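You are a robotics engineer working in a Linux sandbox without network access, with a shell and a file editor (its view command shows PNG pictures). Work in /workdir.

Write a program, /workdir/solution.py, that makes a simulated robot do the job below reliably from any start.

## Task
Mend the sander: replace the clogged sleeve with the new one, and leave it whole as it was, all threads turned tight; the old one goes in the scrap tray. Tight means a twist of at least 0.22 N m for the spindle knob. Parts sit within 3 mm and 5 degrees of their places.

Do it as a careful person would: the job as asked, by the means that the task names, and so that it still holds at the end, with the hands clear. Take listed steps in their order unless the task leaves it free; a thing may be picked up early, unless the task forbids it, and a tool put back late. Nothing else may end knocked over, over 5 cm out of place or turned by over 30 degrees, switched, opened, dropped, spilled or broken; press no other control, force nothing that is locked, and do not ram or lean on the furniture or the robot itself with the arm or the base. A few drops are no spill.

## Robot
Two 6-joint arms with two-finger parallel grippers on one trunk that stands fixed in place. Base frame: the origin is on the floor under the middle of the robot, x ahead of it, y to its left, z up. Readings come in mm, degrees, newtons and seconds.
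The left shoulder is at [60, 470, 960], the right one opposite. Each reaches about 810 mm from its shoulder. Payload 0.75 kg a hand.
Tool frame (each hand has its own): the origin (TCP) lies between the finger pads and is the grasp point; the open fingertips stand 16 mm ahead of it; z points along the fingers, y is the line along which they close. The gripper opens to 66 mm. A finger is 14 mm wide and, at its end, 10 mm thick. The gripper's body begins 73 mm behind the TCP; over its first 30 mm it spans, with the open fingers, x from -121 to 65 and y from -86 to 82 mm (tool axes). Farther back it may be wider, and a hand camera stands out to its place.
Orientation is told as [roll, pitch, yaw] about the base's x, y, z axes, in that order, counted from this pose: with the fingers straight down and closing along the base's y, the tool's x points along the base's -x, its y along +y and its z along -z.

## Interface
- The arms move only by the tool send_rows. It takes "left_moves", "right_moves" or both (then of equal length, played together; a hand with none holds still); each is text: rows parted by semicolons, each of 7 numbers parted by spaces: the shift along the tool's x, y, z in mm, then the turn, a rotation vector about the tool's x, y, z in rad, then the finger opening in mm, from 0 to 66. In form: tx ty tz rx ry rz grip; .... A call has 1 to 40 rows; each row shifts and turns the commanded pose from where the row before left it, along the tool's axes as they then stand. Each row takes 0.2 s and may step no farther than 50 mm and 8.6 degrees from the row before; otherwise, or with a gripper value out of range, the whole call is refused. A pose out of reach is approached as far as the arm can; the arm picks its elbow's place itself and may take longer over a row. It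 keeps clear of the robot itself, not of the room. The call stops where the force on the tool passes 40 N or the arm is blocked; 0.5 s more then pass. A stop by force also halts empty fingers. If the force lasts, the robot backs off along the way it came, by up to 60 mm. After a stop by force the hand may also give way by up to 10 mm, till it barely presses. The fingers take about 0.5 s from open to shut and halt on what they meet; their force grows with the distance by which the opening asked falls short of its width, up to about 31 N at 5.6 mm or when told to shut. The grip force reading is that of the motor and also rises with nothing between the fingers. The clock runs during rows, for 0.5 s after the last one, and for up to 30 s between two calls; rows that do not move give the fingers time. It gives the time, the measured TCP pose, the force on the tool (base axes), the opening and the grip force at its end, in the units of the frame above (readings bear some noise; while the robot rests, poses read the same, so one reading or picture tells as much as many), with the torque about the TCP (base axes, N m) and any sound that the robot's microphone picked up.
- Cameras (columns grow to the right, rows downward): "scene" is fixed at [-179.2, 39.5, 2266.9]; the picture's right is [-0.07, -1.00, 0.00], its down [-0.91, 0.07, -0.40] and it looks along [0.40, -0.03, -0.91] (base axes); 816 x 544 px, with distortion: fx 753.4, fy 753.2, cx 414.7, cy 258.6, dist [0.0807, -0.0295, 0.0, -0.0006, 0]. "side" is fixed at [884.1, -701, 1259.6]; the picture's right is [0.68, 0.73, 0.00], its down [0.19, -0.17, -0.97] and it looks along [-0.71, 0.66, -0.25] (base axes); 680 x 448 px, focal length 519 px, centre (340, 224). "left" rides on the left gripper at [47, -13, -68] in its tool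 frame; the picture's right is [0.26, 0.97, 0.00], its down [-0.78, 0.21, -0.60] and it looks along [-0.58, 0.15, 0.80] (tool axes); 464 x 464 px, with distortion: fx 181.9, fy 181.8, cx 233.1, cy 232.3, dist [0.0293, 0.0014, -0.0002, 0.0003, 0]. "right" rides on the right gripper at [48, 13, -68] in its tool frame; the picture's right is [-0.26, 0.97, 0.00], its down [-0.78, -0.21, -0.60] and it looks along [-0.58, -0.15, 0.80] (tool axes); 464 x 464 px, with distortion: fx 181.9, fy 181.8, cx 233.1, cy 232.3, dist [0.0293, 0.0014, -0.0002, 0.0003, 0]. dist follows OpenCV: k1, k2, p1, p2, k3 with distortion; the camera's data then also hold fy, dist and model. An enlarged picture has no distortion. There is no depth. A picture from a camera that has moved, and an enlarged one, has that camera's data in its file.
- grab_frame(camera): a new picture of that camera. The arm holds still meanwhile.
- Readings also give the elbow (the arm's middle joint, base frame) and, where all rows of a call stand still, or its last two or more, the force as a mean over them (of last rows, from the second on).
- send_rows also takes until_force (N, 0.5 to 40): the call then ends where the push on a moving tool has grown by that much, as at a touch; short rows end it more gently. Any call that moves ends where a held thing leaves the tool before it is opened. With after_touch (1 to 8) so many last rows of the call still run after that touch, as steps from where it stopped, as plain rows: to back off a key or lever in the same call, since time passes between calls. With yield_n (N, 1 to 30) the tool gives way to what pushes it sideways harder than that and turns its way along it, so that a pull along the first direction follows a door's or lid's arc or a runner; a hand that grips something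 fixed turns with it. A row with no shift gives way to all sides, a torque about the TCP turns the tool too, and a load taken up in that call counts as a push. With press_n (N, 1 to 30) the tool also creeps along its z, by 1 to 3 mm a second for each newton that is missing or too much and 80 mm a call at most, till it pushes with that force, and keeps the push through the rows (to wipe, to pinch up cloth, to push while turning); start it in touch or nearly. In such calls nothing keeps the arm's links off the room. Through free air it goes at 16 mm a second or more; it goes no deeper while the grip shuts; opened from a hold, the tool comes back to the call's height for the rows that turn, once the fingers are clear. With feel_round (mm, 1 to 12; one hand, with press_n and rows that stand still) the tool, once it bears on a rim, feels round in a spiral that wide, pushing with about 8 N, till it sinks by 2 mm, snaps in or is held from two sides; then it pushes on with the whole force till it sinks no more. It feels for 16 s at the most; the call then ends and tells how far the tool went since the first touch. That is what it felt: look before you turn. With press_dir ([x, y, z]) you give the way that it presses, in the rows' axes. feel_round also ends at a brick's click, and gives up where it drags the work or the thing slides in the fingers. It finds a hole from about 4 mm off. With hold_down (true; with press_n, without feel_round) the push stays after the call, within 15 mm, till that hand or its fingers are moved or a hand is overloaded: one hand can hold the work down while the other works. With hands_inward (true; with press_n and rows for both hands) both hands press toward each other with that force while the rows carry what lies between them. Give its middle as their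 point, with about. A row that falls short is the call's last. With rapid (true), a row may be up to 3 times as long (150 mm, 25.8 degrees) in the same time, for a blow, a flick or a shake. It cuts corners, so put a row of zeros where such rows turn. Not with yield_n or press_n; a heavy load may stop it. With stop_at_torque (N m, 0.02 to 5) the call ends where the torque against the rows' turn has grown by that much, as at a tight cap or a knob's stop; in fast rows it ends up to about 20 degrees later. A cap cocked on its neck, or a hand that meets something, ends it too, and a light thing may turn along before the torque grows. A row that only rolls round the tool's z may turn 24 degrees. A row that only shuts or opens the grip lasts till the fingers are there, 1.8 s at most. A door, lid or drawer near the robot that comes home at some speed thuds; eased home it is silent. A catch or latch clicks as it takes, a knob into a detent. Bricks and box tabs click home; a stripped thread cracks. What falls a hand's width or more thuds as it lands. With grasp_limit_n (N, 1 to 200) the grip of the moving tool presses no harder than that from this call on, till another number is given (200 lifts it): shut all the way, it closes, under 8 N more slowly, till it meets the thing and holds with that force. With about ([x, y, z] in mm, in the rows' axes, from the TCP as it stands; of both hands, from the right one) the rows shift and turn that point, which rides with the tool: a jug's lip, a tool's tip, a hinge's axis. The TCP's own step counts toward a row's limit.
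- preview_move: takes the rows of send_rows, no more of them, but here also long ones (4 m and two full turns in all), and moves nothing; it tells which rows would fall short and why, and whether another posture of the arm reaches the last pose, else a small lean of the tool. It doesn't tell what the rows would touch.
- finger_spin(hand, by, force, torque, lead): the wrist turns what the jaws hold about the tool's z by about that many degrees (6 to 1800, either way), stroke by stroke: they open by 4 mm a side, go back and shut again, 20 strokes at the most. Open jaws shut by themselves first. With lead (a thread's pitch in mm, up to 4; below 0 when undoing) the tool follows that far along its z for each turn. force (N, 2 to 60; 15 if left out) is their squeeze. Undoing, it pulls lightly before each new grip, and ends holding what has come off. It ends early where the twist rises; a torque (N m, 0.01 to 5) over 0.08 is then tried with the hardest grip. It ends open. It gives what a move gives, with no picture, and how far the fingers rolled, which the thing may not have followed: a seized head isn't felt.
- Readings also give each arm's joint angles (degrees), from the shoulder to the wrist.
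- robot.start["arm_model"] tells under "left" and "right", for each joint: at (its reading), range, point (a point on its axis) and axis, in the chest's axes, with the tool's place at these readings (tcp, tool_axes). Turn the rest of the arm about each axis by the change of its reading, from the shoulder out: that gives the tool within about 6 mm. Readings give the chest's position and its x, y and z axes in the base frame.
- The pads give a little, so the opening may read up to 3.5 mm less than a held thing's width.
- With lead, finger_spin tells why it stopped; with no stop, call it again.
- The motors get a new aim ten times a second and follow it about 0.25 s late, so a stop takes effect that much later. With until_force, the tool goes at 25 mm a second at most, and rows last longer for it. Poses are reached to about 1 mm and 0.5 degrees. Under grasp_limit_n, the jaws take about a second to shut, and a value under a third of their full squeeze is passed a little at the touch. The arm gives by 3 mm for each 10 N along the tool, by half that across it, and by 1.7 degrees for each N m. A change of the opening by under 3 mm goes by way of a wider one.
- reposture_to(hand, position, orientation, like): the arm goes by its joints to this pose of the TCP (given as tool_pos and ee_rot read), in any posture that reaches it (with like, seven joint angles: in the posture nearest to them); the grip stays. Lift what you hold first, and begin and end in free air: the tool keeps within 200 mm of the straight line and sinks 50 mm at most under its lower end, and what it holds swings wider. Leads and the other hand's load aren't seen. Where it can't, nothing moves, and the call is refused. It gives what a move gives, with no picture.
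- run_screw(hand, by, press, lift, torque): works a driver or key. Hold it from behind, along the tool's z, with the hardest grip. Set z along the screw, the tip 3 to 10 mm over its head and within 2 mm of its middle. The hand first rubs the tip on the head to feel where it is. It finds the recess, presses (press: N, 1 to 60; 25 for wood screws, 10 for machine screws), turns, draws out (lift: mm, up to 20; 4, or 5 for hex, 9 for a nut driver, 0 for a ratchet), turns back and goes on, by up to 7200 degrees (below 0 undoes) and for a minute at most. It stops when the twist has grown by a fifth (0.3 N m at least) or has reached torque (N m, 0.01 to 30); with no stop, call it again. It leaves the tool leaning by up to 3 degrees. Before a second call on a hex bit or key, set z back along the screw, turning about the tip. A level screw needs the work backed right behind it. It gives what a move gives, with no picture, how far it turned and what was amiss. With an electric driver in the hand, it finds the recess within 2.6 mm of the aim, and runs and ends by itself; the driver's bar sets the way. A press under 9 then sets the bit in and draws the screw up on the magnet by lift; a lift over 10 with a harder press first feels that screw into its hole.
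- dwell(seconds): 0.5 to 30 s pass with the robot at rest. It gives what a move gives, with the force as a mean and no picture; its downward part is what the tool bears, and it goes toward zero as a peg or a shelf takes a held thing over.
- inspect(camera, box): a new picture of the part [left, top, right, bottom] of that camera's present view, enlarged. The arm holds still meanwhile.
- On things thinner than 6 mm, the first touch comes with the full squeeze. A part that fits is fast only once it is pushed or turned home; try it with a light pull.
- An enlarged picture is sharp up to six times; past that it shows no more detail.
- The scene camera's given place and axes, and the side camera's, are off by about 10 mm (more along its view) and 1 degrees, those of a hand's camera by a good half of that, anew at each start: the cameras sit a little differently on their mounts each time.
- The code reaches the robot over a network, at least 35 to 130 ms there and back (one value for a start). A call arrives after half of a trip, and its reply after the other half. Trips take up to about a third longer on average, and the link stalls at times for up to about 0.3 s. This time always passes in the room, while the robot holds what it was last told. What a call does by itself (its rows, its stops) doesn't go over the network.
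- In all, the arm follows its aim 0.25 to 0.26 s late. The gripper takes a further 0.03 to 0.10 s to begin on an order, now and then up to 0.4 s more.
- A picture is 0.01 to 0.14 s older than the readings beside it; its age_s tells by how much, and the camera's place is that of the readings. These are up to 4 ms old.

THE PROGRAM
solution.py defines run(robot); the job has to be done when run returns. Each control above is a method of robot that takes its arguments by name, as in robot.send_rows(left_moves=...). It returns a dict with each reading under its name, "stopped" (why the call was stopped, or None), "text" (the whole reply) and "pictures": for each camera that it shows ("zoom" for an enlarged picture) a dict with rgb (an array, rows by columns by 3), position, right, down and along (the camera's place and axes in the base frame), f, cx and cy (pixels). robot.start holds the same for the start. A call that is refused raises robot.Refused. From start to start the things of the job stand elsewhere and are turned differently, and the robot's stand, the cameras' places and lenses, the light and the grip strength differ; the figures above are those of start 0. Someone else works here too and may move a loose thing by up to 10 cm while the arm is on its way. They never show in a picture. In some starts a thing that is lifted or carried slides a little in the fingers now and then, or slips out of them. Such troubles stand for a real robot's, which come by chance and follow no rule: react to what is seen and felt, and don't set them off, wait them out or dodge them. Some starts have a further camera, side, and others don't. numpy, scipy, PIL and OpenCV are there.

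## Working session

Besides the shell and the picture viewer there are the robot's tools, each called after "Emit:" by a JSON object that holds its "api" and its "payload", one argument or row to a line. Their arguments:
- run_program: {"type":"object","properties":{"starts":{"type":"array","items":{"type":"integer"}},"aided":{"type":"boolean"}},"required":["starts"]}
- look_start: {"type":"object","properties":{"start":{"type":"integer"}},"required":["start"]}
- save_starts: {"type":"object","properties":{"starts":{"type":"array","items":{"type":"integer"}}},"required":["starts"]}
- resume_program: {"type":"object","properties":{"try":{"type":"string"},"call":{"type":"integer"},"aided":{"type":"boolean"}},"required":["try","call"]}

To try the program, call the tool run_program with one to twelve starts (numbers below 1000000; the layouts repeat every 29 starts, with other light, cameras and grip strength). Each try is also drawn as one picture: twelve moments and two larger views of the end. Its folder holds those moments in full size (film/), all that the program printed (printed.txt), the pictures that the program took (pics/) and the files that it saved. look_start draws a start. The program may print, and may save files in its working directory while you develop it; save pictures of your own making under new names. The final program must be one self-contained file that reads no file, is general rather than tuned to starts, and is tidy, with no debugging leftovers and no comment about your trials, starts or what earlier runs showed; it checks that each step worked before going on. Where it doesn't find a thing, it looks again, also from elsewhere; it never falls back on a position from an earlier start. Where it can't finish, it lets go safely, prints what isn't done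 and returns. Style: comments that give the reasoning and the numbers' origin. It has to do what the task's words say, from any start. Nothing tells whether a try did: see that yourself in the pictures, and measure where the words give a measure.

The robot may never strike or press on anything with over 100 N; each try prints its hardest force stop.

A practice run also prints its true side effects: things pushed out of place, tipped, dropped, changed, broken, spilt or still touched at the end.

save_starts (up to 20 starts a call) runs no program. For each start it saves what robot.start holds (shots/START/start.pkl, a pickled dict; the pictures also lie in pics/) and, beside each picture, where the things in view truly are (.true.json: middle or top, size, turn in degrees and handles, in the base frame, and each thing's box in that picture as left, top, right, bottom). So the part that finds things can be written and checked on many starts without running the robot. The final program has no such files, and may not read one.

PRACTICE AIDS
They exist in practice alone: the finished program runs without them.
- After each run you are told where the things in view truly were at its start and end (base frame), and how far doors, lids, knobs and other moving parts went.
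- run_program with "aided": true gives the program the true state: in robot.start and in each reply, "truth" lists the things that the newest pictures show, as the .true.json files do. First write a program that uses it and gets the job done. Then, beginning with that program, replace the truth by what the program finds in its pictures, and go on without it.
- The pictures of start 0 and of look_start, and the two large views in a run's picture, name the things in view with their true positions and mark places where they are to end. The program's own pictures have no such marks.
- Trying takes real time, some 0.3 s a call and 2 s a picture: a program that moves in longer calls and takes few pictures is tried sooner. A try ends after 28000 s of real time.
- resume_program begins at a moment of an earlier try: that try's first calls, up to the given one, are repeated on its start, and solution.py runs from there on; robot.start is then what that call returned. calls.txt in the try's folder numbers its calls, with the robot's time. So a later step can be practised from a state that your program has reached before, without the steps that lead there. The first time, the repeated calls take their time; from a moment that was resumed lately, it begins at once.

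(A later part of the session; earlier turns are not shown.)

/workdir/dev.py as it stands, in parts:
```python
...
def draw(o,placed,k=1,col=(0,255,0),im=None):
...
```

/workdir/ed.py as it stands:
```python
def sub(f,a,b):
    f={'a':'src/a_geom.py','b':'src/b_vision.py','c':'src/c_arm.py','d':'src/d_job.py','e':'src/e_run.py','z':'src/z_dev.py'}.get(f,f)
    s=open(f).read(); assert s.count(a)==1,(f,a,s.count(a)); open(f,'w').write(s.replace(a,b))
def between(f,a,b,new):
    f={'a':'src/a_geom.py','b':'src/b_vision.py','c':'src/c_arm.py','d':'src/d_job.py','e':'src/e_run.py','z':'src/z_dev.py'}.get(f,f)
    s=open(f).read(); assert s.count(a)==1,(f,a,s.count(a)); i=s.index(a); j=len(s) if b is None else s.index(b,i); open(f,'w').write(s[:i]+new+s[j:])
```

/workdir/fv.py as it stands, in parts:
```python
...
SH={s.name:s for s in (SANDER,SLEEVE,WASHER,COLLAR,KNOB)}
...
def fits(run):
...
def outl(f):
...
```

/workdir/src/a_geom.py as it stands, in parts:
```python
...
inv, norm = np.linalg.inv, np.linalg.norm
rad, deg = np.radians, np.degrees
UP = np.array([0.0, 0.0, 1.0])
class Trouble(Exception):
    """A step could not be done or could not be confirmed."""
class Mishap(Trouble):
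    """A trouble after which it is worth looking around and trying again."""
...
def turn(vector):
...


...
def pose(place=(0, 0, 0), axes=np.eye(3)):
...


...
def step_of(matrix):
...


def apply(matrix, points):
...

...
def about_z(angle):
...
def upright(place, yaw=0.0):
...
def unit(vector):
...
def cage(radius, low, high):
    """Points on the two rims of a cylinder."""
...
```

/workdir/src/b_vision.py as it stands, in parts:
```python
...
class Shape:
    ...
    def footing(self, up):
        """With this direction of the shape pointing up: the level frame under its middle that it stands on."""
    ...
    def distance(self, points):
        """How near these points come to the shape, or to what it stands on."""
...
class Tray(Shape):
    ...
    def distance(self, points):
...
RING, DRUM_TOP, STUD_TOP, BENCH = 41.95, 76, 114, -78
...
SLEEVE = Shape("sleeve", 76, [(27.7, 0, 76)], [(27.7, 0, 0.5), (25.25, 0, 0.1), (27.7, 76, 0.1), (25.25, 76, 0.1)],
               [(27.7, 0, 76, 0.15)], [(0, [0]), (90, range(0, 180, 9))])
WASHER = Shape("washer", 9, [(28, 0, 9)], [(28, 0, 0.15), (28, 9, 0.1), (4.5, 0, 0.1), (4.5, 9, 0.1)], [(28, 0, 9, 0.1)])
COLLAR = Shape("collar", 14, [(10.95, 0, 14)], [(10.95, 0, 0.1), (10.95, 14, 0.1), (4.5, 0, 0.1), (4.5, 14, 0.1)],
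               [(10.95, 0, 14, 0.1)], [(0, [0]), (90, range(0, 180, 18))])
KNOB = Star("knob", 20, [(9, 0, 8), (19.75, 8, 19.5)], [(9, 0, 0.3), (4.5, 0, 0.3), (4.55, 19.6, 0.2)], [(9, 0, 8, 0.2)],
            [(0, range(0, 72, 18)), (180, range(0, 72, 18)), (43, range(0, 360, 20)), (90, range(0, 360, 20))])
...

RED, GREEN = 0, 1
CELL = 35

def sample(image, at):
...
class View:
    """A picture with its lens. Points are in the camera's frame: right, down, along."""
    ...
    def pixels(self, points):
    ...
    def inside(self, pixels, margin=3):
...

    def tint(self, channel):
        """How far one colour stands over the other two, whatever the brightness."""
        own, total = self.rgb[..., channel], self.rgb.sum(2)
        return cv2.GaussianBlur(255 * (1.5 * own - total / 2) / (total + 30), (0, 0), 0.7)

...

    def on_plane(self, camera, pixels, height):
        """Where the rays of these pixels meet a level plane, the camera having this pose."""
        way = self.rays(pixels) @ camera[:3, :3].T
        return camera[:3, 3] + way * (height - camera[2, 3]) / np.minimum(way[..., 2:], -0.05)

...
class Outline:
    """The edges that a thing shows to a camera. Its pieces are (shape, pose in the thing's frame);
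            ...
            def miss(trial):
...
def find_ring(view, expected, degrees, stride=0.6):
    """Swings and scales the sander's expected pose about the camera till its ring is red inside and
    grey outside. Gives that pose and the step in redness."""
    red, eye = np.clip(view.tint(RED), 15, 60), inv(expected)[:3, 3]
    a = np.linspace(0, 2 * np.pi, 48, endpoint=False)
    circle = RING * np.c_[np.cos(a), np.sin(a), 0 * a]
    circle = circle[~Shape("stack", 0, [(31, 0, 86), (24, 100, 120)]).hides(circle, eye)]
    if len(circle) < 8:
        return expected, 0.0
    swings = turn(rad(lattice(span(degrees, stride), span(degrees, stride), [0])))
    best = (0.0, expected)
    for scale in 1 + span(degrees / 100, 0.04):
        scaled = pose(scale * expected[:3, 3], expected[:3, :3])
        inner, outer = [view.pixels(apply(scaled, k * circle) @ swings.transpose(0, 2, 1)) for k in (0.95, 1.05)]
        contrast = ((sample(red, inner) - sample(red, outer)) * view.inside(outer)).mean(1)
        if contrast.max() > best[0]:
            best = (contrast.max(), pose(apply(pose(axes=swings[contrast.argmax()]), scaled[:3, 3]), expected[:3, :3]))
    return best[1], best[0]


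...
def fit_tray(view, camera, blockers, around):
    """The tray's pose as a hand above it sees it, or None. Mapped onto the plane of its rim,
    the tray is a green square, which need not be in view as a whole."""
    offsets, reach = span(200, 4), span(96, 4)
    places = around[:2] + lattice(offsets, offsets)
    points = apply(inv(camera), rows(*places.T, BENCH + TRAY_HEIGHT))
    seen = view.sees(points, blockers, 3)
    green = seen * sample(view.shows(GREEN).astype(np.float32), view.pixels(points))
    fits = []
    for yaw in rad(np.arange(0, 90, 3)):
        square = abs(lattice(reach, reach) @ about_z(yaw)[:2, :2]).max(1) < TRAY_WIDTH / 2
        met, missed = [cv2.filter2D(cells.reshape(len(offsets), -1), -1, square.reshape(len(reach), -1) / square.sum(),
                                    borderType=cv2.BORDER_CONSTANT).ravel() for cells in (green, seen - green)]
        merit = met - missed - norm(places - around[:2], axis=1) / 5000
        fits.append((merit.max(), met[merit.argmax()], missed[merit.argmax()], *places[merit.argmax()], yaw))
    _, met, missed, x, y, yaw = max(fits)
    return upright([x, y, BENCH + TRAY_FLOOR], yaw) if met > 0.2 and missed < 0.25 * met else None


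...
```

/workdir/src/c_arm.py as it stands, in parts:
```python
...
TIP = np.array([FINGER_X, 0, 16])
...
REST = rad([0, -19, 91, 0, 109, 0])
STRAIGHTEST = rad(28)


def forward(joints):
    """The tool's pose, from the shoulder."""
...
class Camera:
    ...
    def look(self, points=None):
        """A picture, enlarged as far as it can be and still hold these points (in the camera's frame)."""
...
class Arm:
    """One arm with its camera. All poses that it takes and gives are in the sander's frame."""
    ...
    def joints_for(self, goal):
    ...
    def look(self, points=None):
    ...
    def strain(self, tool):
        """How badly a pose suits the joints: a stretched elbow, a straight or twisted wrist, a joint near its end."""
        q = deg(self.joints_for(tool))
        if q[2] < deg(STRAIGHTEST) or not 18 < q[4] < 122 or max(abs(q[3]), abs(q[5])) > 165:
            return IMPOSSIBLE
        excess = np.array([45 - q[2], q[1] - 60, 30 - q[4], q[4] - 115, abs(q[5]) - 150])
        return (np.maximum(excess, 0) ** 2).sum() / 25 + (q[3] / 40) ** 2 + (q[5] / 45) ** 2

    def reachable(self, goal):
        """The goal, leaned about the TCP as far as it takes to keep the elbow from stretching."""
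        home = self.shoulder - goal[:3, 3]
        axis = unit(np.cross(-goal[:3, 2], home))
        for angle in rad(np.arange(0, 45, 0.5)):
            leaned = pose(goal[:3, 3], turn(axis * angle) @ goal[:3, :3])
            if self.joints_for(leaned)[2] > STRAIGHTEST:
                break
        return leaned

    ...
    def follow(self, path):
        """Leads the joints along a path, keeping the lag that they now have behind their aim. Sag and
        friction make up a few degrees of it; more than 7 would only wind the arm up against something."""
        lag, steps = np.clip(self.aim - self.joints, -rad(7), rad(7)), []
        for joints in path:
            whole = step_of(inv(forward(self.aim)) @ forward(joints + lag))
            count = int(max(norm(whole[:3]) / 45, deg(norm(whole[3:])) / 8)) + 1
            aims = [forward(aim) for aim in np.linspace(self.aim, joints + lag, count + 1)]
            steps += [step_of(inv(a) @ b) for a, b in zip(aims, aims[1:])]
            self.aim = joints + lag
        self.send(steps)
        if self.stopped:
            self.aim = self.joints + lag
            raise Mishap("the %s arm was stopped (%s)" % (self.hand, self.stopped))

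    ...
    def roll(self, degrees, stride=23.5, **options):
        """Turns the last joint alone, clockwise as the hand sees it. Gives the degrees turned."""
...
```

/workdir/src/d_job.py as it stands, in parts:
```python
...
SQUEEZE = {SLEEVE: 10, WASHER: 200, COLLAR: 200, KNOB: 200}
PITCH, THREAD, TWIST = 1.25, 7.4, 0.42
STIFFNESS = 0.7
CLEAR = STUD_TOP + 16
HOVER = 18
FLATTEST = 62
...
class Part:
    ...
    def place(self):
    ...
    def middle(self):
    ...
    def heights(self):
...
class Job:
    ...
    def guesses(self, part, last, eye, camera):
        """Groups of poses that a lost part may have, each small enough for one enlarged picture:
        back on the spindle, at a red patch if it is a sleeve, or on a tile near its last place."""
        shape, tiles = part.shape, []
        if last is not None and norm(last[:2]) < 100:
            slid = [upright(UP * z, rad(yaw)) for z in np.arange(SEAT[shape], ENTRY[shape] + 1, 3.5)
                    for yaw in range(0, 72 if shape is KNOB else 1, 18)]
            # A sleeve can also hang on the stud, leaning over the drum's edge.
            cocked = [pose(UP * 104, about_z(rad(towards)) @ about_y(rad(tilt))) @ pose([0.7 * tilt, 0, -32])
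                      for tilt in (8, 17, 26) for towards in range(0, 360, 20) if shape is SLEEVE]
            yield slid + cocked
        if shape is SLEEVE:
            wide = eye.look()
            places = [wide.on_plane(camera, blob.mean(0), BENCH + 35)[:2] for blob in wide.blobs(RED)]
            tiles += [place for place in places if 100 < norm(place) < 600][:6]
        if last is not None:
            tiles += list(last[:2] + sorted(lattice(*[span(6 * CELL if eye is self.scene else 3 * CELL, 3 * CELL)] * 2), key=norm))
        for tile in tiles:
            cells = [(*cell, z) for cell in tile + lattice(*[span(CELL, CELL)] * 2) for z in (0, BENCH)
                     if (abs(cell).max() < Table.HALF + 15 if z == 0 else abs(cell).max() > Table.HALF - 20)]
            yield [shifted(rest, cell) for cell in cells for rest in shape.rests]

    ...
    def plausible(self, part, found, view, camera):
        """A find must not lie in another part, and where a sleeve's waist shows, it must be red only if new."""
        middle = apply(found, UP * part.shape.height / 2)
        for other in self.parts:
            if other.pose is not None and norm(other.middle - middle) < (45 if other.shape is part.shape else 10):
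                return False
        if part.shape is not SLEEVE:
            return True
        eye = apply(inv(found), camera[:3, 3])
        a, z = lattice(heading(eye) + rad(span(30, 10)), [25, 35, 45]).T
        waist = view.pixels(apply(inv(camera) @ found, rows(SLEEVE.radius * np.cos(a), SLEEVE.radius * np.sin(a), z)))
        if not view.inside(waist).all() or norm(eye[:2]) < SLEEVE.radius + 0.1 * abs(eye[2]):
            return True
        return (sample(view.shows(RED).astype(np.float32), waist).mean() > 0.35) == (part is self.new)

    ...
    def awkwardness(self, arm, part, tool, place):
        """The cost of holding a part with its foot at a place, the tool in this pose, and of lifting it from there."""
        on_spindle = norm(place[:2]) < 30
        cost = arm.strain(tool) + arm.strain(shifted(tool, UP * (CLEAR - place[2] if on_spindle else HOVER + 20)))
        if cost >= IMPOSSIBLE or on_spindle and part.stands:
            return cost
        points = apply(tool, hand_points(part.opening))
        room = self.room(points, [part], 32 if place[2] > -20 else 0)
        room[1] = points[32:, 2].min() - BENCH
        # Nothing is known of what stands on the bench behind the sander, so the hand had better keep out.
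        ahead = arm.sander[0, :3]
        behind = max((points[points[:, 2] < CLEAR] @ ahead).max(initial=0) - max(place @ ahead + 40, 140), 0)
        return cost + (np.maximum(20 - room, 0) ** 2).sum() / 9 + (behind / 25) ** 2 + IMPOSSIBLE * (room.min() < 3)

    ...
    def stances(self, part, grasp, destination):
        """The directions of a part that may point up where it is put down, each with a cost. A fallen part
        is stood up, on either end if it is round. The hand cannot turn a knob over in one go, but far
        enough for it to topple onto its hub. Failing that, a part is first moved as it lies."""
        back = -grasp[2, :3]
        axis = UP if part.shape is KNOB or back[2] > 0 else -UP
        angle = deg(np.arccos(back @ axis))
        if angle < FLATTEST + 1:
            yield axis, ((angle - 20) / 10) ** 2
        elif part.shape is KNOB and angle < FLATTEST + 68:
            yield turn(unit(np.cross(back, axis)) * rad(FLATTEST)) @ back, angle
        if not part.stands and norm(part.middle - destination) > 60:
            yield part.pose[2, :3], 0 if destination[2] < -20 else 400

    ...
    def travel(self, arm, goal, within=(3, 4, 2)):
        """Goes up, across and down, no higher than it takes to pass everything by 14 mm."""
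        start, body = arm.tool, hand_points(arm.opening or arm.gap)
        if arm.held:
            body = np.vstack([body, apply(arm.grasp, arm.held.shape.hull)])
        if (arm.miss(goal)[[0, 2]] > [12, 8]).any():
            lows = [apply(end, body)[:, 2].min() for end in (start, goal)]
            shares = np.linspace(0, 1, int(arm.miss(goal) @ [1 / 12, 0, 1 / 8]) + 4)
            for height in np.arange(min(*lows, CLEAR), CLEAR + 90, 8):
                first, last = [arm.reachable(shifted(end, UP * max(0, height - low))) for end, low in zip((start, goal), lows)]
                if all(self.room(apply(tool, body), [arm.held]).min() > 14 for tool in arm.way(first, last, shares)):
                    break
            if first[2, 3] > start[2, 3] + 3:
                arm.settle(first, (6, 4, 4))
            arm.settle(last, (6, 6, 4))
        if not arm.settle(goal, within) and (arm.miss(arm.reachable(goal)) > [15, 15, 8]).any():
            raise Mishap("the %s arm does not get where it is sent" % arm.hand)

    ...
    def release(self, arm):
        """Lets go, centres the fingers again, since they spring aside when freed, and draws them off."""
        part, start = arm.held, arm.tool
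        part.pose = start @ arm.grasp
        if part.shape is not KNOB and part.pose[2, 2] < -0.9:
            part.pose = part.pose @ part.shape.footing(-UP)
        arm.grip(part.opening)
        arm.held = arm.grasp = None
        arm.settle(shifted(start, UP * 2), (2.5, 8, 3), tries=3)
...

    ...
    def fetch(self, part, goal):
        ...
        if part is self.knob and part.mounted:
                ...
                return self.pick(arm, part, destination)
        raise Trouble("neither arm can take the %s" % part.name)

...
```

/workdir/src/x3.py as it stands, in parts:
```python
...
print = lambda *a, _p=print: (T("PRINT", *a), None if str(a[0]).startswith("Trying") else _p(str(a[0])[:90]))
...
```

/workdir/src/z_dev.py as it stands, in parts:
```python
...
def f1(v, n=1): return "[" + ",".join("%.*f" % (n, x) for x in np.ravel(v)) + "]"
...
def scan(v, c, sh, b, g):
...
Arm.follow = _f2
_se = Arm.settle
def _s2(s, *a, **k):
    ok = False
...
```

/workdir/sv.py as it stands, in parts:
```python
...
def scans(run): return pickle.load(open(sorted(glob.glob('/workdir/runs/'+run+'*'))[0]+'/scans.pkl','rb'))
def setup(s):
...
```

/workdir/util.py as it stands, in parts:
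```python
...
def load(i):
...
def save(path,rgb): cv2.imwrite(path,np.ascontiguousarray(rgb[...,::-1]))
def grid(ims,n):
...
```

```bash
cd /workdir && cat > col.py <<'E'
from sv import *
def colour(view,shape,placed):
    # points inside the solid, seen through its surface
    pts=np.vstack([cage(r*0.7,lo+0.25*(hi-lo),hi-0.25*(hi-lo)) for r,lo,hi in shape.solids[-1:]])
    at=view.pixels(apply(placed,pts)); at=at[view.inside(at)]
    return np.median(sample(view.rgb,at),0) if len(at) else None
out={}
for d in sorted(glob.glob('runs/02[5-7]*')):
    try: F=pickle.load(open(d+'/fits.pkl','rb'))
    except Exception as e: continue
    for f in F[::3]:
        n=f['pieces'][0][0]
        if n in('collar','washer','knob') and f['out'][1]>0.85:
            o=outl(f);c=colour(o.view,SH[n],f['out'][0]@f['pieces'][0][1])
            if c is not None: out.setdefault(n,[]).append(c)
for n,c in out.items():
    c=np.array(c);s=c.sum(1)+30
    print(n,len(c));
    for lab,x in (('sum',c.sum(1)),('(g-b)/s',(c[:,1]-c[:,2])/s),('(r-g)/s',(c[:,0]-c[:,1])/s)): print('  ',lab,np.percentile(x,[0,1,10,50,90,99,100]).round(3).tolist())
E
python col.py
cat > col2.py <<'E'
from sv import *
ims=[]
for r,c in (('027_start26',509),('027_start26',685),('027_start27',585),('027_start27',648),('027_start23',608),('027_start23',598)):
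    s=[f for f in scans(r) if f['call']==c][-1];v,b=setup(s);sh=SH[s['shape']]
    o=scan(v,s['camera'],sh,b,s['guesses']);k=400/v.size[0]
    im=cv2.resize(v.rgb.astype(np.uint8),None,fx=k,fy=k)
    if o: im=draw(Outline(v,[(sh,pose())],b),inv(s['camera'])@o[0],k)
    ims.append(im)
save('v/f.png',grid(ims,3))
E
python col2.py
```

```text
knob 211
   sum [54.67, 57.572, 72.818, 103.603, 140.644, 169.554, 188.817]
   (g-b)/s [-0.029, -0.026, -0.016, -0.003, 0.017, 0.027, 0.029]
   (r-g)/s [-0.019, -0.016, -0.011, 0.012, 0.035, 0.049, 0.052]
collar 78
   sum [90.072, 90.816, 104.957, 138.99, 237.019, 286.03, 305.453]
   (g-b)/s [0.195, 0.2, 0.204, 0.213, 0.224, 0.231, 0.236]
   (r-g)/s [0.082, 0.083, 0.091, 0.121, 0.15, 0.17, 0.173]
washer 82
   sum [240.941, 253.109, 280.738, 352.916, 426.626, 454.816, 454.9]
   (g-b)/s [-0.021, -0.02, -0.009, -0.001, 0.015, 0.021, 0.022]
   (r-g)/s [-0.016, -0.016, -0.01, 0.008, 0.029, 0.042, 0.044]
```

View /workdir/v/f.png

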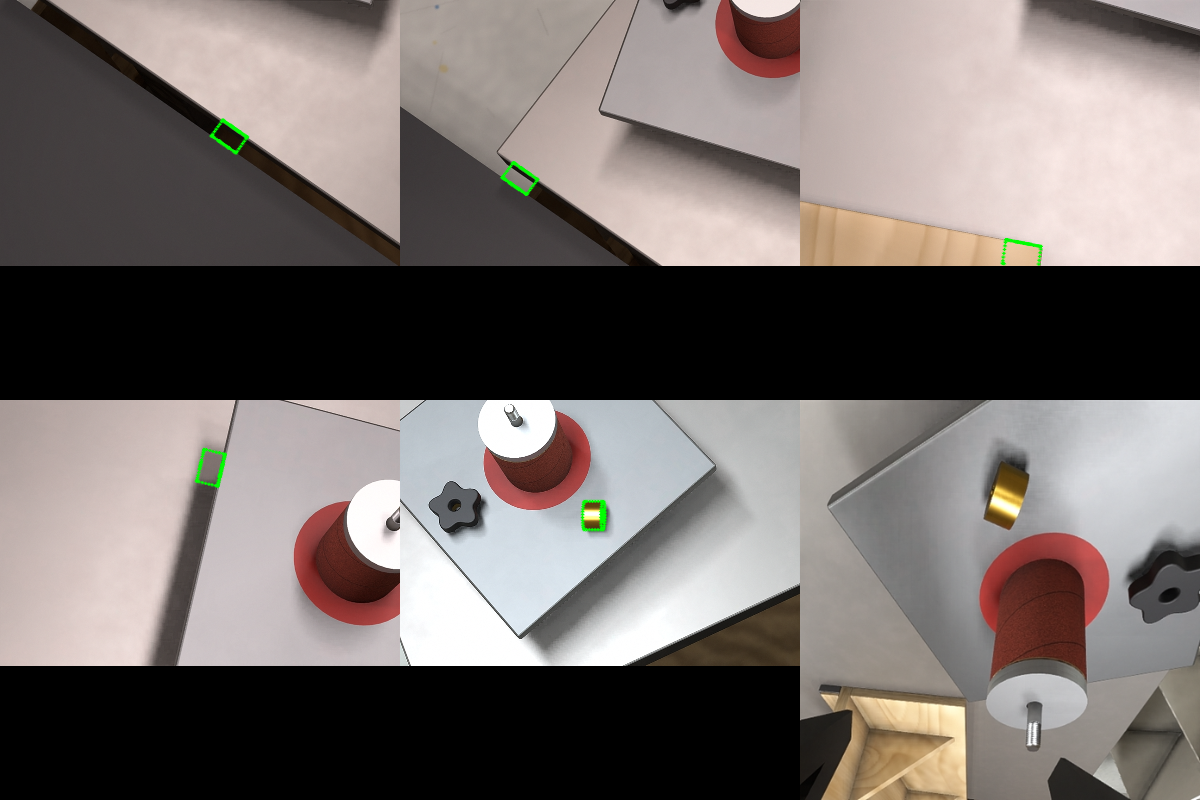

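```bash
cd /workdir && grep "blocked" runs/027_start27/trace.txt | head -2 | cut -c1-260; python - <<'E'
from util import *
import numpy as np
o=[]
for i in range(29):
    s,T=load(i);S=T['spindle sander'];o.append([*S['centre'][:2],S['yaw'],*T['new sleeve']['centre'][:2],*T['tray']['top'][:2]])
o=np.array(o);np.set_printoptions(suppress=True);print(o.min(0),o.max(0));print(list(T));print((o[:,3]-o[:,0]).round().tolist());print((o[:,5]-o[:,0]).round().tolist())
E
grep -v "sight True" runs/027_start27/trace.txt | grep "^ *[0-9.]* #" | awk '$1>708 && $1<765' | grep -v " move " | cut -c1-200 | head -22
```

```text
630.7 #590    STOP stopped in row 1 (left hand): the arm was blocked (forearm on something outside); the commanded pose is now the measured one
630.7 #590    !!! Mishap the left arm was stopped (stopped in row 1 (left hand): the arm was blocked (forearm on something outside); the commanded pose is now the measured one)
[ 331.   68. -112.  302. -162.  274. -282.] [451. 202. -67. 533.  10. 498. -84.]
['spindle sander', 'new sleeve', 'drum washer', 'spacer collar', 'spindle knob', 'clogged sleeve', 'tray', 'scrap tray', 'hand brush']
[153.0, -65.0, 28.0, 14.0, 4.0, 4.0, -102.0, 17.0, -3.0, -74.0, 35.0, 48.0, 124.0, -54.0, -63.0, -42.0, -78.0, -105.0, 71.0, 54.0, 108.0, -75.0, 85.0, -96.0, -28.0, 75.0, -64.0, -20.0, 37.0]
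[88.0, -67.0, -87.0, 47.0, 1.0, 23.0, -79.0, -30.0, -57.0, 18.0, -43.0, 59.0, -84.0, -38.0, 73.0, 106.0, 23.0, 47.0, 113.0, 63.0, 85.0, 87.0, -72.0, 2.0, -37.0, -64.0, -9.0, 93.0, 57.0]
708.7 #643    settle False n=8 [8.2,0.8,1.9] tip[-172.5,291.8,174.8] gap 66.0/0 F[1,0,1] tw-0.03 q[2,-19,91,-0,109,0]
708.7 #643    settle True n=0 [8.2,0.8,1.9] tip[-172.5,291.8,174.8] gap 66.0/0 F[1,0,1] tw-0.03 q[2,-19,91,-0,109,0]
708.7 #645    scan 9 [0,0,100] 0.16/13 [18,7,121] l4 0
708.7 #646    scan 99 [2,6,10] 0.69/59 [-18,-31,12] l90 0
708.7 #647    scan 132 [-103,6,-29] 0.30/21 [-50,-16,9] l88 0
708.7 #648    scan 132 [2,-99,-29] 0.81/76 [-34,-108,12] l94 1
708.7 #648    search n=13 collar [-34.3,-101.5,13.0] y53 l94.4 TRUE[-27,443,-226] y29 t0
708.7 #648  plan left cost 62.7 q[-67,43,47,32,110,35] local 56 up[0.00,0.00,1.00]
708.7 #648  PICK collar left
708.7 #648    plan left cost 62.7 q[-67,43,47,32,110,35] local 56 up[0.00,0.00,1.00]
725.8 #651    settle True n=3 [1.1,0.5,0.5] tip[-46.9,-104.9,68.1] gap 66.0/0 F[3,-4,-1] tw0.02 q[-68,42,38,34,119,41]
726.8 #652    settle True n=1 [0.9,0.7,0.4] tip[-45.2,-105.3,45.3] gap 66.0/0 F[4,-6,1] tw0.04 q[-68,42,43,33,115,37]
727.8 #653    grip tip[-45.2,-104.8,44.3] gap 37.9/0 F[4,-7,1] tw-0.00 q[-68,41,44,33,115,37]
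727.8 #655    spot True 0.79/63 d[0.1,-0.0,0.0][0.0,0.0,0.0] collar [-43.2,-101.0,7.2] y53 l98.2 TRUE[-27,443,-226] y29 t0
727.8 #655    plan left cost 67.5 q[-68,45,46,34,113,35] local 56 up[0.00,0.00,1.00]
733.4 #657    settle True n=2 [0.6,1.5,0.4] tip[-51.1,-103.2,30.9] gap 37.9/0 F[-2,3,-0] tw0.01 q[-68,44,44,35,117,37]
734.9 #658    settle True n=1 [0.4,0.4,0.6] tip[-49.1,-103.9,21.4] gap 37.9/0 F[1,-1,0] tw-0.01 q[-68,44,45,35,115,36]
734.9 #660    spot True 0.68/54 d[-0.1,-0.1,0.0][0.0,0.0,0.0] collar [-37.8,-102.3,9.3] y53 l103.1 TRUE[-27,443,-226] y29 t0
739.5 #664    settle True n=4 [1.1,1.5,0.2] tip[-37.9,-104.5,9.7] gap 37.9/0 F[2,-5,-0] tw-0.02 q[-68,50,38,39,118,40]
743.7 #669    settle True n=5 [0.5,0.2,0.2] tip[-37.8,-105.6,7.3] gap 37.9/0 F[-2,2,0] tw0.04 q[-68,51,38,38,119,40]
744.7 #670    grip tip[-37.8,-105.6,7.3] gap 0.0/27 F[-1,1,0] tw-0.02 q[-68,51,38,38,119,40]
744.7 #670    !!! Mishap the fingers did not close on the collar
```

View /workdir/start0/pics/000_scene.png

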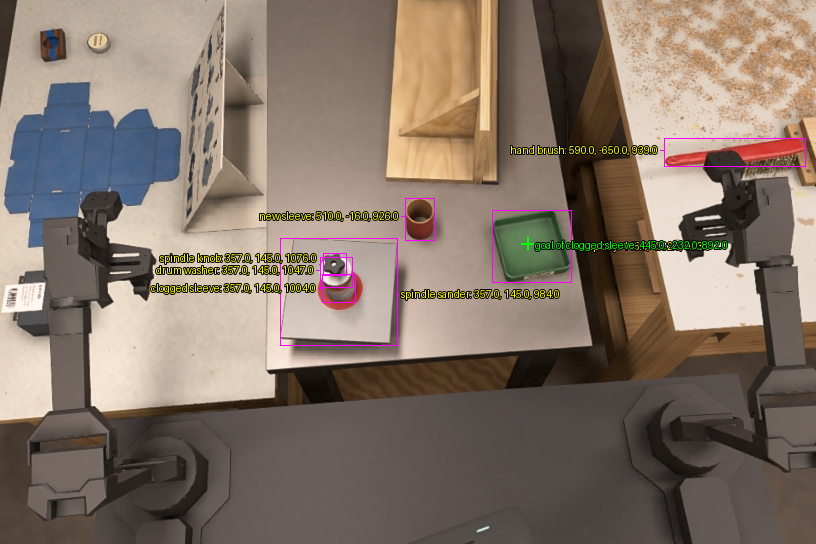

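```bash
cd /workdir && cp -r src src_027 && python - <<'E'
from ed import *
# arm limits
sub('c','''STRAIGHTEST = rad(28)
''','''STRAIGHTEST, SHARPEST = rad(28), rad(120)
LIMITS = rad([[-173, -102, 21, -173, -103, -173], [173, 69, 176, 173, 124, 173]])
''')
sub('c','''if q[2] < deg(STRAIGHTEST) or not 18 < q[4] < 122 or''','''if q[2] < deg(STRAIGHTEST) or not 18 < q[4] < deg(SHARPEST) or''')
sub('c','''"""The goal, leaned about the TCP as far as it takes to keep the elbow from stretching."""''','''"""The goal, leaned about the TCP as far as it takes to keep elbow and wrist from their ends."""''')
sub('c','''            if self.joints_for(leaned)[2] > STRAIGHTEST:
''','''            joints = self.joints_for(leaned)
            if joints[2] > STRAIGHTEST and joints[4] < SHARPEST:
''')
sub('c','''        for joints in path:
            whole = step_of(inv(forward(self.aim)) @ forward(joints + lag))
            count = int(max(norm(whole[:3]) / 45, deg(norm(whole[3:])) / 8)) + 1
            aims = [forward(aim) for aim in np.linspace(self.aim, joints + lag, count + 1)]
            steps += [step_of(inv(a) @ b) for a, b in zip(aims, aims[1:])]
            self.aim = joints + lag
''','''        for target in np.clip(path + lag, *LIMITS):
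            whole = step_of(inv(forward(self.aim)) @ forward(target))
            count = int(max(norm(whole[:3]) / 45, deg(norm(whole[3:])) / 8)) + 1
            aims = [forward(aim) for aim in np.linspace(self.aim, target, count + 1)]
            steps += [step_of(inv(a) @ b) for a, b in zip(aims, aims[1:])]
            self.aim = target
''')
# planning
sub('d','''(CLEAR - place[2] if on_spindle else HOVER + 20)''','''(CLEAR - place[2] if on_spindle else 50)''')
between('d','''        """The directions of a part that may point up''','''        if not part.stands and norm(part.middle - destination) > 60:''','''        """The directions of a part that may point up where it is put down, each with a cost. A fallen part
        is stood up, on either end if it is round. The hand need only turn it so far that it topples
        onto that end by itself. Failing that, a part is first moved as it lies."""
        back = -grasp[2, :3]
        for axis in (UP,) if part.shape is KNOB else (UP, -UP):
            angle = deg(np.arccos(back @ axis))
            for tilt in {min(angle, FLATTEST - 12), min(angle, FLATTEST + 0.1)}:
                if angle - tilt <= (0 if part.stands else TOPPLE[part.shape]):
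                    yield turn(unit(np.cross(back, axis)) * rad(tilt)) @ back, ((tilt - 20) / 10) ** 2 + (angle - tilt) / 2
''')
sub('d','''PITCH, THREAD''','''TOPPLE = {SLEEVE: 0, WASHER: 30, COLLAR: 40, KNOB: 68}
PITCH, THREAD''')
sub('d','''        if part.shape is not KNOB and part.pose[2, 2] < -0.9:
            part.pose = part.pose @ part.shape.footing(-UP)
''','''        if part.shape is not KNOB and abs(part.pose[2, 2]) > 0.7:  # it comes to stand on its lower end
            part.pose = upright([*part.middle[:2], part.heights.min()])
''')
sub('d','''raise Trouble("neither arm''','''raise Mishap("neither arm''')
# travel margin
sub('d','''"""Goes up, across and down, no higher than it takes to pass everything by 14 mm."""''','''"""Goes up, across and down, no higher than it takes to pass everything by a margin.
        The farther the arm swings, the more its sag changes on the way, so the margin grows with the distance."""''')
sub('d','''            for height in np.arange(min(*lows, CLEAR), CLEAR + 90, 8):''','''            margin = 14 + min(arm.miss(goal)[0] / 20, 20)
            for height in np.arange(min(*lows, CLEAR), CLEAR + 90, 8):''')
sub('d',''').min() > 14 for tool''',''').min() > margin for tool''')
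# colours
sub('b','''RED, GREEN = 0, 1
''','''RED, GREEN, BRASS, BLACK = range(4)
COLOUR = {SLEEVE: RED, COLLAR: BRASS, KNOB: BLACK}
''')
between('b','''    def tint(self, channel):''','''    def on_plane(''','''    def redness(self):
        """How far red stands over green and blue, whatever the brightness."""
        total = self.rgb.sum(2)
        return cv2.GaussianBlur(255 * (1.5 * self.rgb[..., 0] - total / 2) / (total + 30), (0, 0), 0.7)

    def shows(self, colour):
        """1 where the picture has this colour, else 0. Differences are taken as shares of the brightness.
        In brass, green leads blue by 0.2; in wood by 0.1, which keeps wood from passing for red or brass."""
        r, g, b = np.moveaxis(cv2.GaussianBlur(self.rgb, (0, 0), 0.8), 2, 0)
        total = r + g + b + 30
        return {RED: r - np.maximum(g, b) - abs(g - b) > 0.10 * total, GREEN: g - np.maximum(r, b) > 0.025 * total,
                BRASS: g - b > 0.15 * total, BLACK: (total < 270) & (abs(r - b) < 0.1 * total)}[colour].astype(np.float32)

    def blobs(self, colour):
        """The outlines of the patches of one colour, the largest first."""
        mask = cv2.morphologyEx(self.shows(colour).astype(np.uint8), cv2.MORPH_OPEN, np.ones((3, 3), np.uint8))
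        found = [c for c in cv2.findContours(mask, cv2.RETR_LIST, cv2.CHAIN_APPROX_NONE)[0] if cv2.contourArea(c) > 20]
        return [c[:, 0].astype(np.float32) for c in sorted(found, key=cv2.contourArea, reverse=True)]

''')
sub('b','view.tint(RED)','view.redness()')
sub('b','view.shows(GREEN).astype(np.float32)','view.shows(GREEN)')
sub('d','view.shows(RED).astype(np.float32)','view.shows(RED)')
E
cat > col3.py <<'E'
from sv import *
def shares(view,shape,placed,blockers):
    hull=view.pixels(apply(placed,shape.hull)).astype(np.float32);c=cv2.convexHull(hull)[:,0];m=c.mean(0)
    k=np.linspace(0,len(c),48,endpoint=False);i=k.astype(int);c=c[i]+(np.roll(c,-1,0)[i]-c[i])*(k-i)[:,None]
    s=view.shows(COLOUR[shape])
    return [sample(s,m+(c-m)*f).mean() for f in (0.6,1.3)]
out={}
for d in sorted(glob.glob('runs/02[3-7]*')):
    try: S=pickle.load(open(d+'/scans.pkl','rb'))
    except Exception as e: continue
    seen=set()
    for s in S:
        if s['shape'] not in('collar','knob'): continue
        key=(s['shape'],tuple(np.round(np.mean([g[:3,3] for g in s['guesses']],0)/20)),tuple(np.round(s['camera'][:3,3]/20)))
        if key in seen: continue
        seen.add(key)
        v,b=setup(s);sh=SH[s['shape']]
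        t=s['truth'].get({'collar':'spacer collar','knob':'spindle knob'}[s['shape']]);w=s['truth']['spindle sander'];W=pose([*w['centre'][:2],966],about_z(rad(w['yaw']+90)))
        for o in scan(v,s['camera'],sh,b,s['guesses'])[:1]:
            print(d[5:],s['call'],s['shape'],'err %.0f'%norm(apply(W@o,UP*sh.height/2)-t['centre']),np.round(shares(v,sh,inv(s['camera'])@o,b),2),flush=True)
E
timeout 550 python col3.py
```

```text
025_start18 157 collar err 1 [0.78 0.  ]
025_start6 523 collar err 1 [0.88 0.  ]
027_start20 159 collar err 1 [1. 0.]
027_start23 608 collar err 4 [0.77 0.  ]
027_start24 156 collar err 0 [1. 0.]
027_start25 487 collar err 1 [0. 0.]
027_start26 156 collar err 2 [1.   0.02]
027_start26 509 collar err 148 [0. 0.]
027_start27 585 collar err 612 [0. 0.]
```

```bash
cd /workdir && cat > col2.py <<'E'
from sv import *
ims=[]
for r,c in (('027_start25',487),('025_start6',523),('025_start18',157)):
    s=[f for f in scans(r) if f['call']==c][-1];v,b=setup(s);sh=SH[s['shape']]
    o=scan(v,s['camera'],sh,b,s['guesses']);k=400/v.size[0]
    im=cv2.resize(v.rgb.astype(np.uint8),None,fx=k,fy=k)
    ims.append(im.copy()); print(sample(v.rgb,v.pixels(apply(inv(s['camera'])@o[0],cage(7,7,14)))).round()[::5].tolist())
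save('v/f.png',grid(ims,3))
E
python col2.py; grep -h "search n" runs/02[3-7]*/trace.txt | grep knob | cut -c1-150; ls runs/02[3-7]*/scans.pkl | wc -l
```

```text
[[164.0, 149.0, 97.0], [254.0, 254.0, 223.0], [253.0, 253.0, 182.0], [189.0, 174.0, 117.0], [254.0, 254.0, 223.0], [254.0, 254.0, 193.0], [254.0, 246.0, 156.0]]
[[56.0, 42.0, 10.0], [246.0, 255.0, 164.0], [245.0, 231.0, 117.0], [53.0, 39.0, 8.0], [243.0, 221.0, 105.0], [246.0, 235.0, 123.0], [224.0, 190.0, 76.0]]
[[49.0, 44.0, 37.0], [74.0, 53.0, 15.0], [128.0, 96.0, 35.0], [55.0, 52.0, 52.0], [103.0, 78.0, 26.0], [120.0, 90.0, 34.0], [168.0, 164.0, 167.0]]
125.7 #96    search n=3 knob [3.3,-28.5,18.4] y15 l84.6 TRUE[-329,184,-133] y55 t0
22
```

View /workdir/v/f.png

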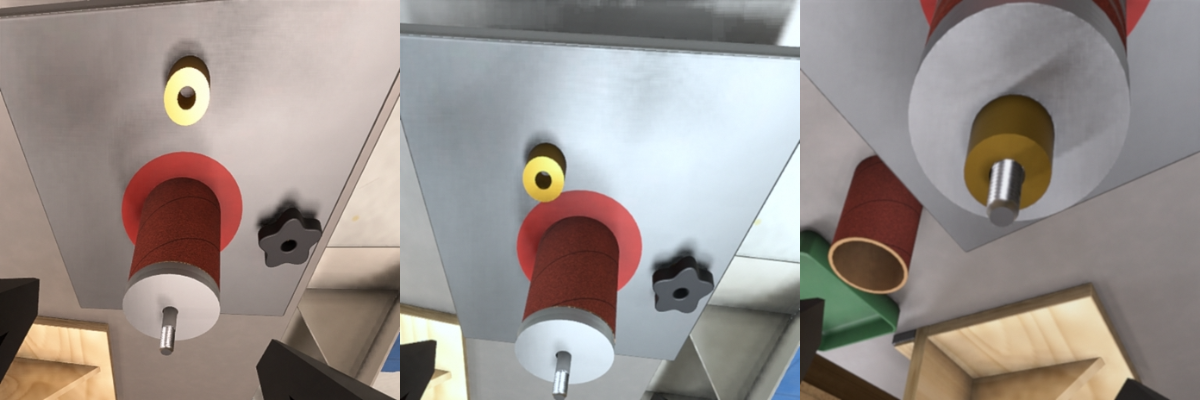

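```bash
cd /workdir && python - <<'E'
from ed import *
sub('b','''        In brass, green leads blue by 0.2; in wood by 0.1, which keeps wood from passing for red or brass."""''','''        Green leads blue by 0.2 in brass, unless it glints, and by 0.1 in wood, which is so told from brass and red."""''')
sub('b','''        return {RED: r - np.maximum(g, b) - abs(g - b) > 0.10 * total, GREEN: g - np.maximum(r, b) > 0.025 * total,
                BRASS: g - b > 0.15 * total, BLACK: (total < 270) & (abs(r - b) < 0.1 * total)}[colour].astype(np.float32)
''','''        return {RED: r - np.maximum(g, b) - abs(g - b) > 0.10 * total,
                GREEN: g - np.maximum(r, b) > 0.025 * total,
                BRASS: (g - b > 0.15 * total) | (g > 240) & (g - b > 25),
                BLACK: (total < 270) & (abs(r - b) < 0.1 * total)}[colour].astype(np.float32)
''')
sub('b','''    def on_plane(''','''    def stands_out(self, colour, points):
        """Whether the silhouette of these points has the colour, and its surroundings have not."""
        corners = cv2.convexHull(self.pixels(points).astype(np.float32))[:, 0]
        rim = np.linspace(corners, np.roll(corners, 1, 0), 3).reshape(-1, 2)
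        middle = (corners.min(0) + corners.max(0)) / 2
        inner, outer = [sample(self.shows(colour), middle + k * (rim - middle)).mean() for k in (0.6, 1.3)]
        return inner > 0.45 and outer < 0.5 * inner

    def on_plane(''')
between('d','''        if shape is SLEEVE:
            wide = eye.look()''','''        if last is not None:
            tiles +=''','''        if shape in COLOUR:
            wide = eye.look()
            patches = [wide.on_plane(camera, blob, BENCH + 35)[:, :2] for blob in wide.blobs(COLOUR[shape])]
            places = [patch.mean(0) for patch in patches if 0.8 < np.ptp(patch, axis=0).max() / shape.radius < 5]
            places = [place for place in places if 100 * (shape is SLEEVE) < norm(place) < 600]  # not the red ring
            tiles += (places if last is None else sorted(places, key=lambda place: norm(place - last[:2])))[:6]
''')
sub('d','''back on the spindle, at a red patch if it is a sleeve, or''','''back on the spindle, at a patch of its colour and size, or''')
sub('d','''"""A find must not lie in another part, and where a sleeve's waist shows, it must be red only if new."""''','''"""A find must not lie in another part. Edges and shadows can look like a small part from the side,
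        so collar and knob must have their colour. Where a sleeve's waist shows, it must be red only if new."""''')
sub('d','''        if part.shape is not SLEEVE:
            return True
''','''        if part.shape is not SLEEVE:
            return part.shape is WASHER or view.stands_out(COLOUR[part.shape], apply(inv(camera) @ found, part.shape.hull))
''')
sub('z','''_se = Arm.settle
''','''_mv = Arm.move
def _m2(s, goal, **k):
    d = s.miss(goal)[0]; _mv(s, goal, **k)
    if d > 60: T("LONG", s.hand, "%.0f" % d, f1(apply(s.tool, TIP) - apply(s.reachable(goal), TIP), 0), "to", f1(apply(goal, TIP), 0))
Arm.move = _m2
_se = Arm.settle
''')
E
cat > col4.py <<'E'
from sv import *
n=[0,0,0,0]
for d in sorted(glob.glob('runs/02[5-7]*')):
    try: F=pickle.load(open(d+'/fits.pkl','rb'))
    except Exception as e: continue
    for f in F[::3]:
        nm=f['pieces'][0][0]
        if nm in('collar','knob') and f['out'][1]>0.85:
            o=outl(f);ok=o.view.stands_out(COLOUR[SH[nm]],apply(f['out'][0]@f['pieces'][0][1],SH[nm].hull));n[2*(nm=='knob')+int(ok)]+=1
print('collar no/yes, knob no/yes',n)
for r,c in (('027_start26',509),('027_start26',685),('027_start27',585),('027_start27',648),('027_start23',608),('027_start25',487),('025_start6',523),('025_start18',157)):
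    s=[f for f in scans(r) if f['call']==c][-1];v,b=setup(s);sh=SH[s['shape']]
    print(r,c,[v.stands_out(COLOUR[sh],apply(inv(s['camera'])@o,sh.hull)) for o in scan(v,s['camera'],sh,b,s['guesses'])])
# blobs in the start pictures
ims=[]
for i in (0,3,7,12):
    s,T=load(i);v=View(s['pictures']['scene']);im=v.rgb.astype(np.uint8).copy()
    for col,sh,c in ((BRASS,COLLAR,(0,0,255)),(BLACK,KNOB,(0,255,0))):
        for b in v.blobs(col):
            p=v.on_plane(v.told,b,923)[:,:2]
            if 0.8<np.ptp(p,axis=0).max()/sh.radius<5: cv2.polylines(im,[b.astype(np.int32)],True,c,2)
    ims.append(cv2.resize(im,None,fx=.75,fy=.75))
save('v/f.png',grid(ims,2))
E
python col4.py
```

```text
collar no/yes, knob no/yes [0, 78, 41, 170]
027_start26 509 [np.False_]
027_start26 685 [np.False_]
027_start27 585 [np.False_]
027_start27 648 [np.False_]
027_start23 608 [np.True_]
027_start25 487 [np.True_]
025_start6 523 [np.True_, np.True_, np.True_, np.True_]
025_start18 157 [np.True_, np.True_, np.True_, np.True_]
```

View /workdir/v/f.png

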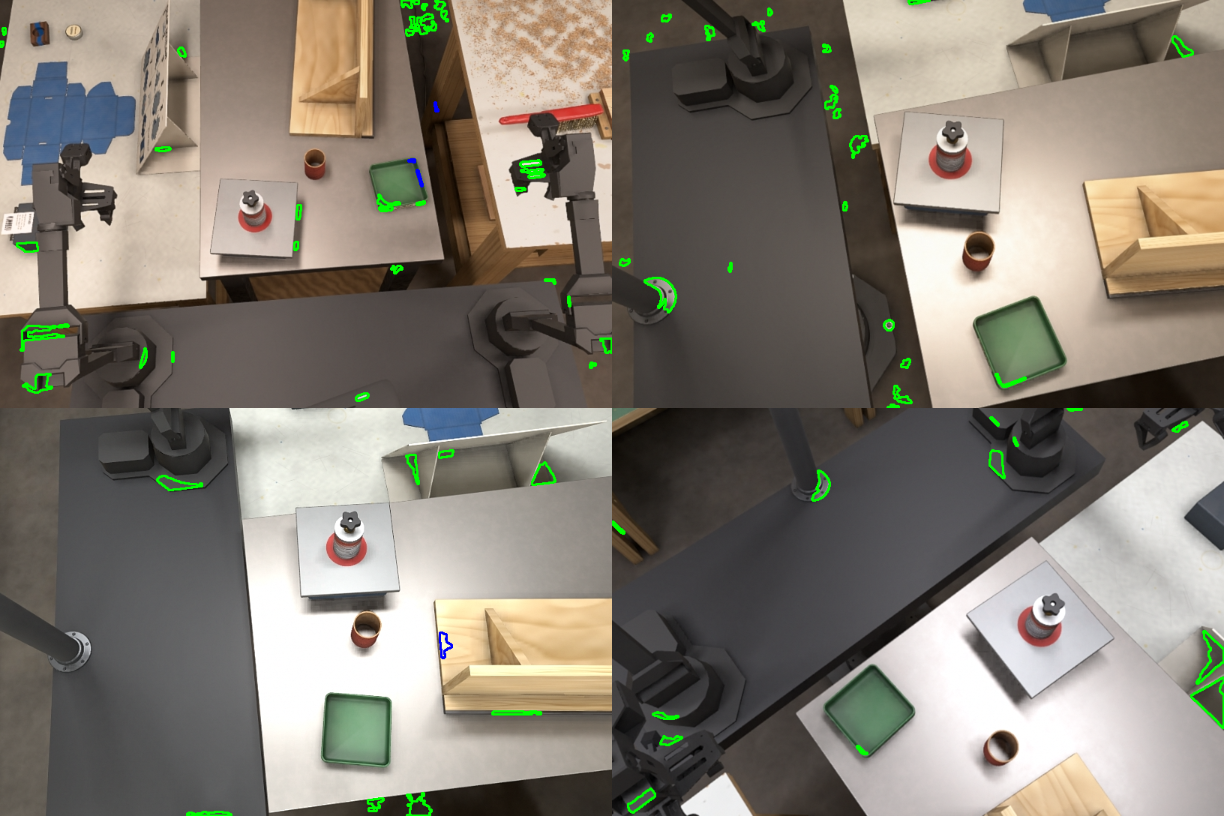

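```bash
cd /workdir && python - <<'E'
from dev import *
o=[]
for i in range(40):
    s,T=load(i);v=View(s['pictures']['scene'])
    t=[t for t in json.load(open(f'shots/{i}/pics/000_scene.true.json'))['things'] if t['name']=='spindle knob'][0]
    l,tp,r,b=t['box'];c=np.array([l+r,tp+b])/2
    a=np.arange(12)*np.pi/6;px=sample(v.rgb,c+0.27*(r-l)*np.c_[np.cos(a),np.sin(a)])
    S=[t for t in json.load(open(f'shots/{i}/pics/000_scene.true.json'))['things'] if t['name']=='spindle sander'][0]['box']
    tab=np.median(v.rgb[int(S[1]):int(S[3]),int(S[0]):int(S[2])].sum(2))
    m=np.median(px,0);o.append([m.sum()+30,abs(m[0]-m[2])/(m.sum()+30),tab+30])
o=np.array(o);print(np.percentile(np.c_[o,o[:,0]/o[:,2]],[0,10,50,90,100],axis=0))
E
```

```text
[[199.36   0.   417.     0.43]
 [222.22   0.   487.5    0.46]
 [314.61   0.01 590.5    0.53]
 [367.08   0.04 676.9    0.56]
 [447.61   0.06 792.     0.58]]
```

```bash
cd /workdir && python - <<'E'
from ed import *
sub('b','''BLACK: (total < 270) & (abs(r - b) < 0.1 * total)}''','''BLACK: (total < 0.68 * np.percentile(total, 75)) & (abs(r - b) < 0.1 * total)}''')
sub('b','''        found = [c for c in cv2.findContours(mask, cv2.RETR_LIST, cv2.CHAIN_APPROX_NONE)[0] if cv2.contourArea(c) > 20]
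''','''        # The outlines of holes run the other way round, so their signed area is positive.
        found = [c for c in cv2.findContours(mask, cv2.RETR_LIST, cv2.CHAIN_APPROX_NONE)[0] if cv2.contourArea(c, True) < -20]
''')
E
python col4.py
```

```text
collar no/yes, knob no/yes [0, 78, 73, 138]
027_start26 509 [np.False_]
027_start26 685 [np.False_]
027_start27 585 [np.False_]
027_start27 648 [np.False_]
027_start23 608 [np.True_]
027_start25 487 [np.True_]
025_start6 523 [np.True_, np.True_, np.True_, np.True_]
025_start18 157 [np.True_, np.True_, np.True_, np.True_]
```

View /workdir/v/f.png

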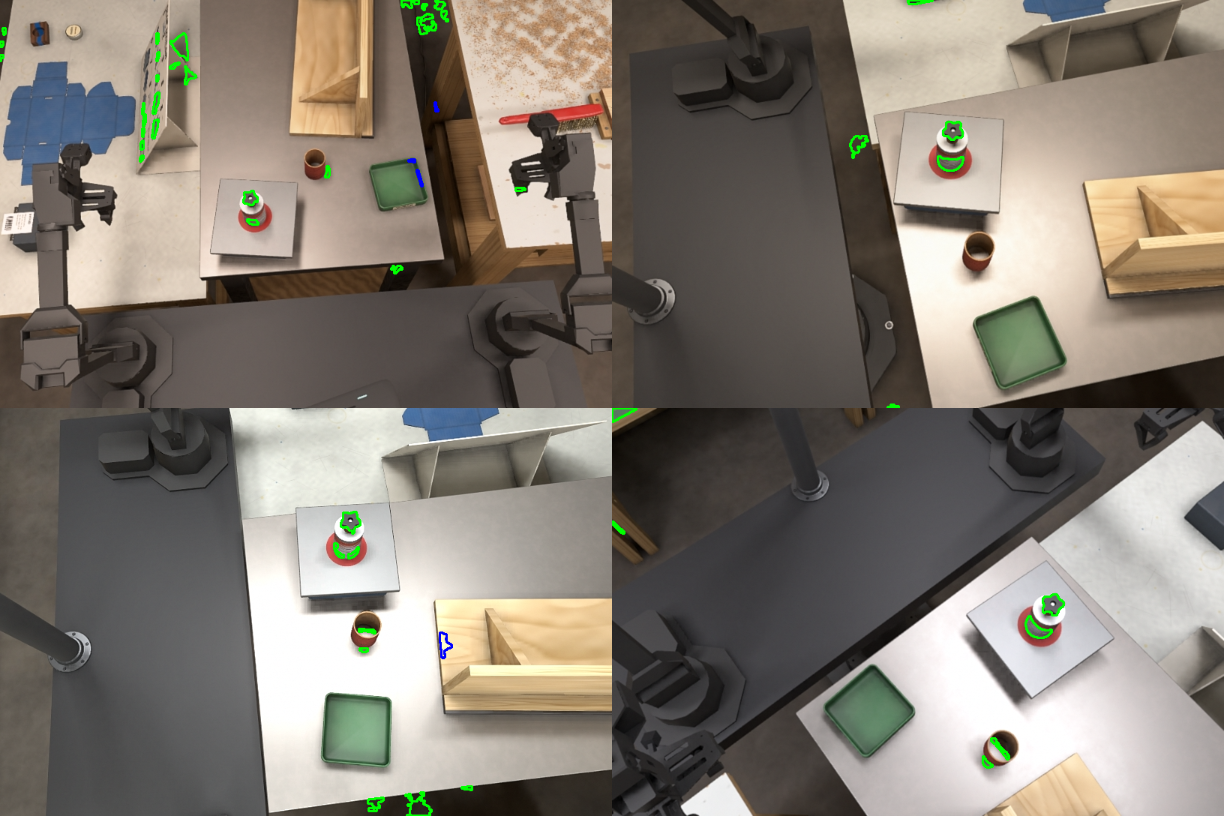

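```bash
cd /workdir && cat > col5.py <<'E'
from sv import *
ims=[];k=0
for d in sorted(glob.glob('runs/02[5-7]*')):
    try: F=pickle.load(open(d+'/fits.pkl','rb'))
    except Exception as e: continue
    for f in F:
        nm=f['pieces'][0][0]
        if nm=='knob' and f['out'][1]>0.85:
            P=f['out'][0]@f['pieces'][0][1]
            S=[a for n,a in f['blockers'] if n=='sander'][0]
            if (inv(S)@P)[2,3]<5:
                o=outl(f);ok=o.view.stands_out(BLACK,apply(P,KNOB.hull));k+=1
                if not ok:
                    im=o.view.rgb.copy();im[...,1]+=60*o.view.shows(BLACK);ims.append(cv2.resize(np.clip(im,0,255).astype(np.uint8),(200,200)))
print(k,len(ims));save('v/f.png',grid(ims[:18],6))
E
python col5.py
```

```text
46 0Traceback (most recent call last):
  File "/workdir/col5.py", line 15, in <module>
    print(k,len(ims));save('v/f.png',grid(ims[:18],6))
                                     ~~~~^^^^^^^^^^^^
  File "/workdir/util.py", line 11, in grid
    h=max(i.shape[0] for i in ims); w=max(i.shape[1] for i in ims)
ValueError: max() iterable argument is empty
```

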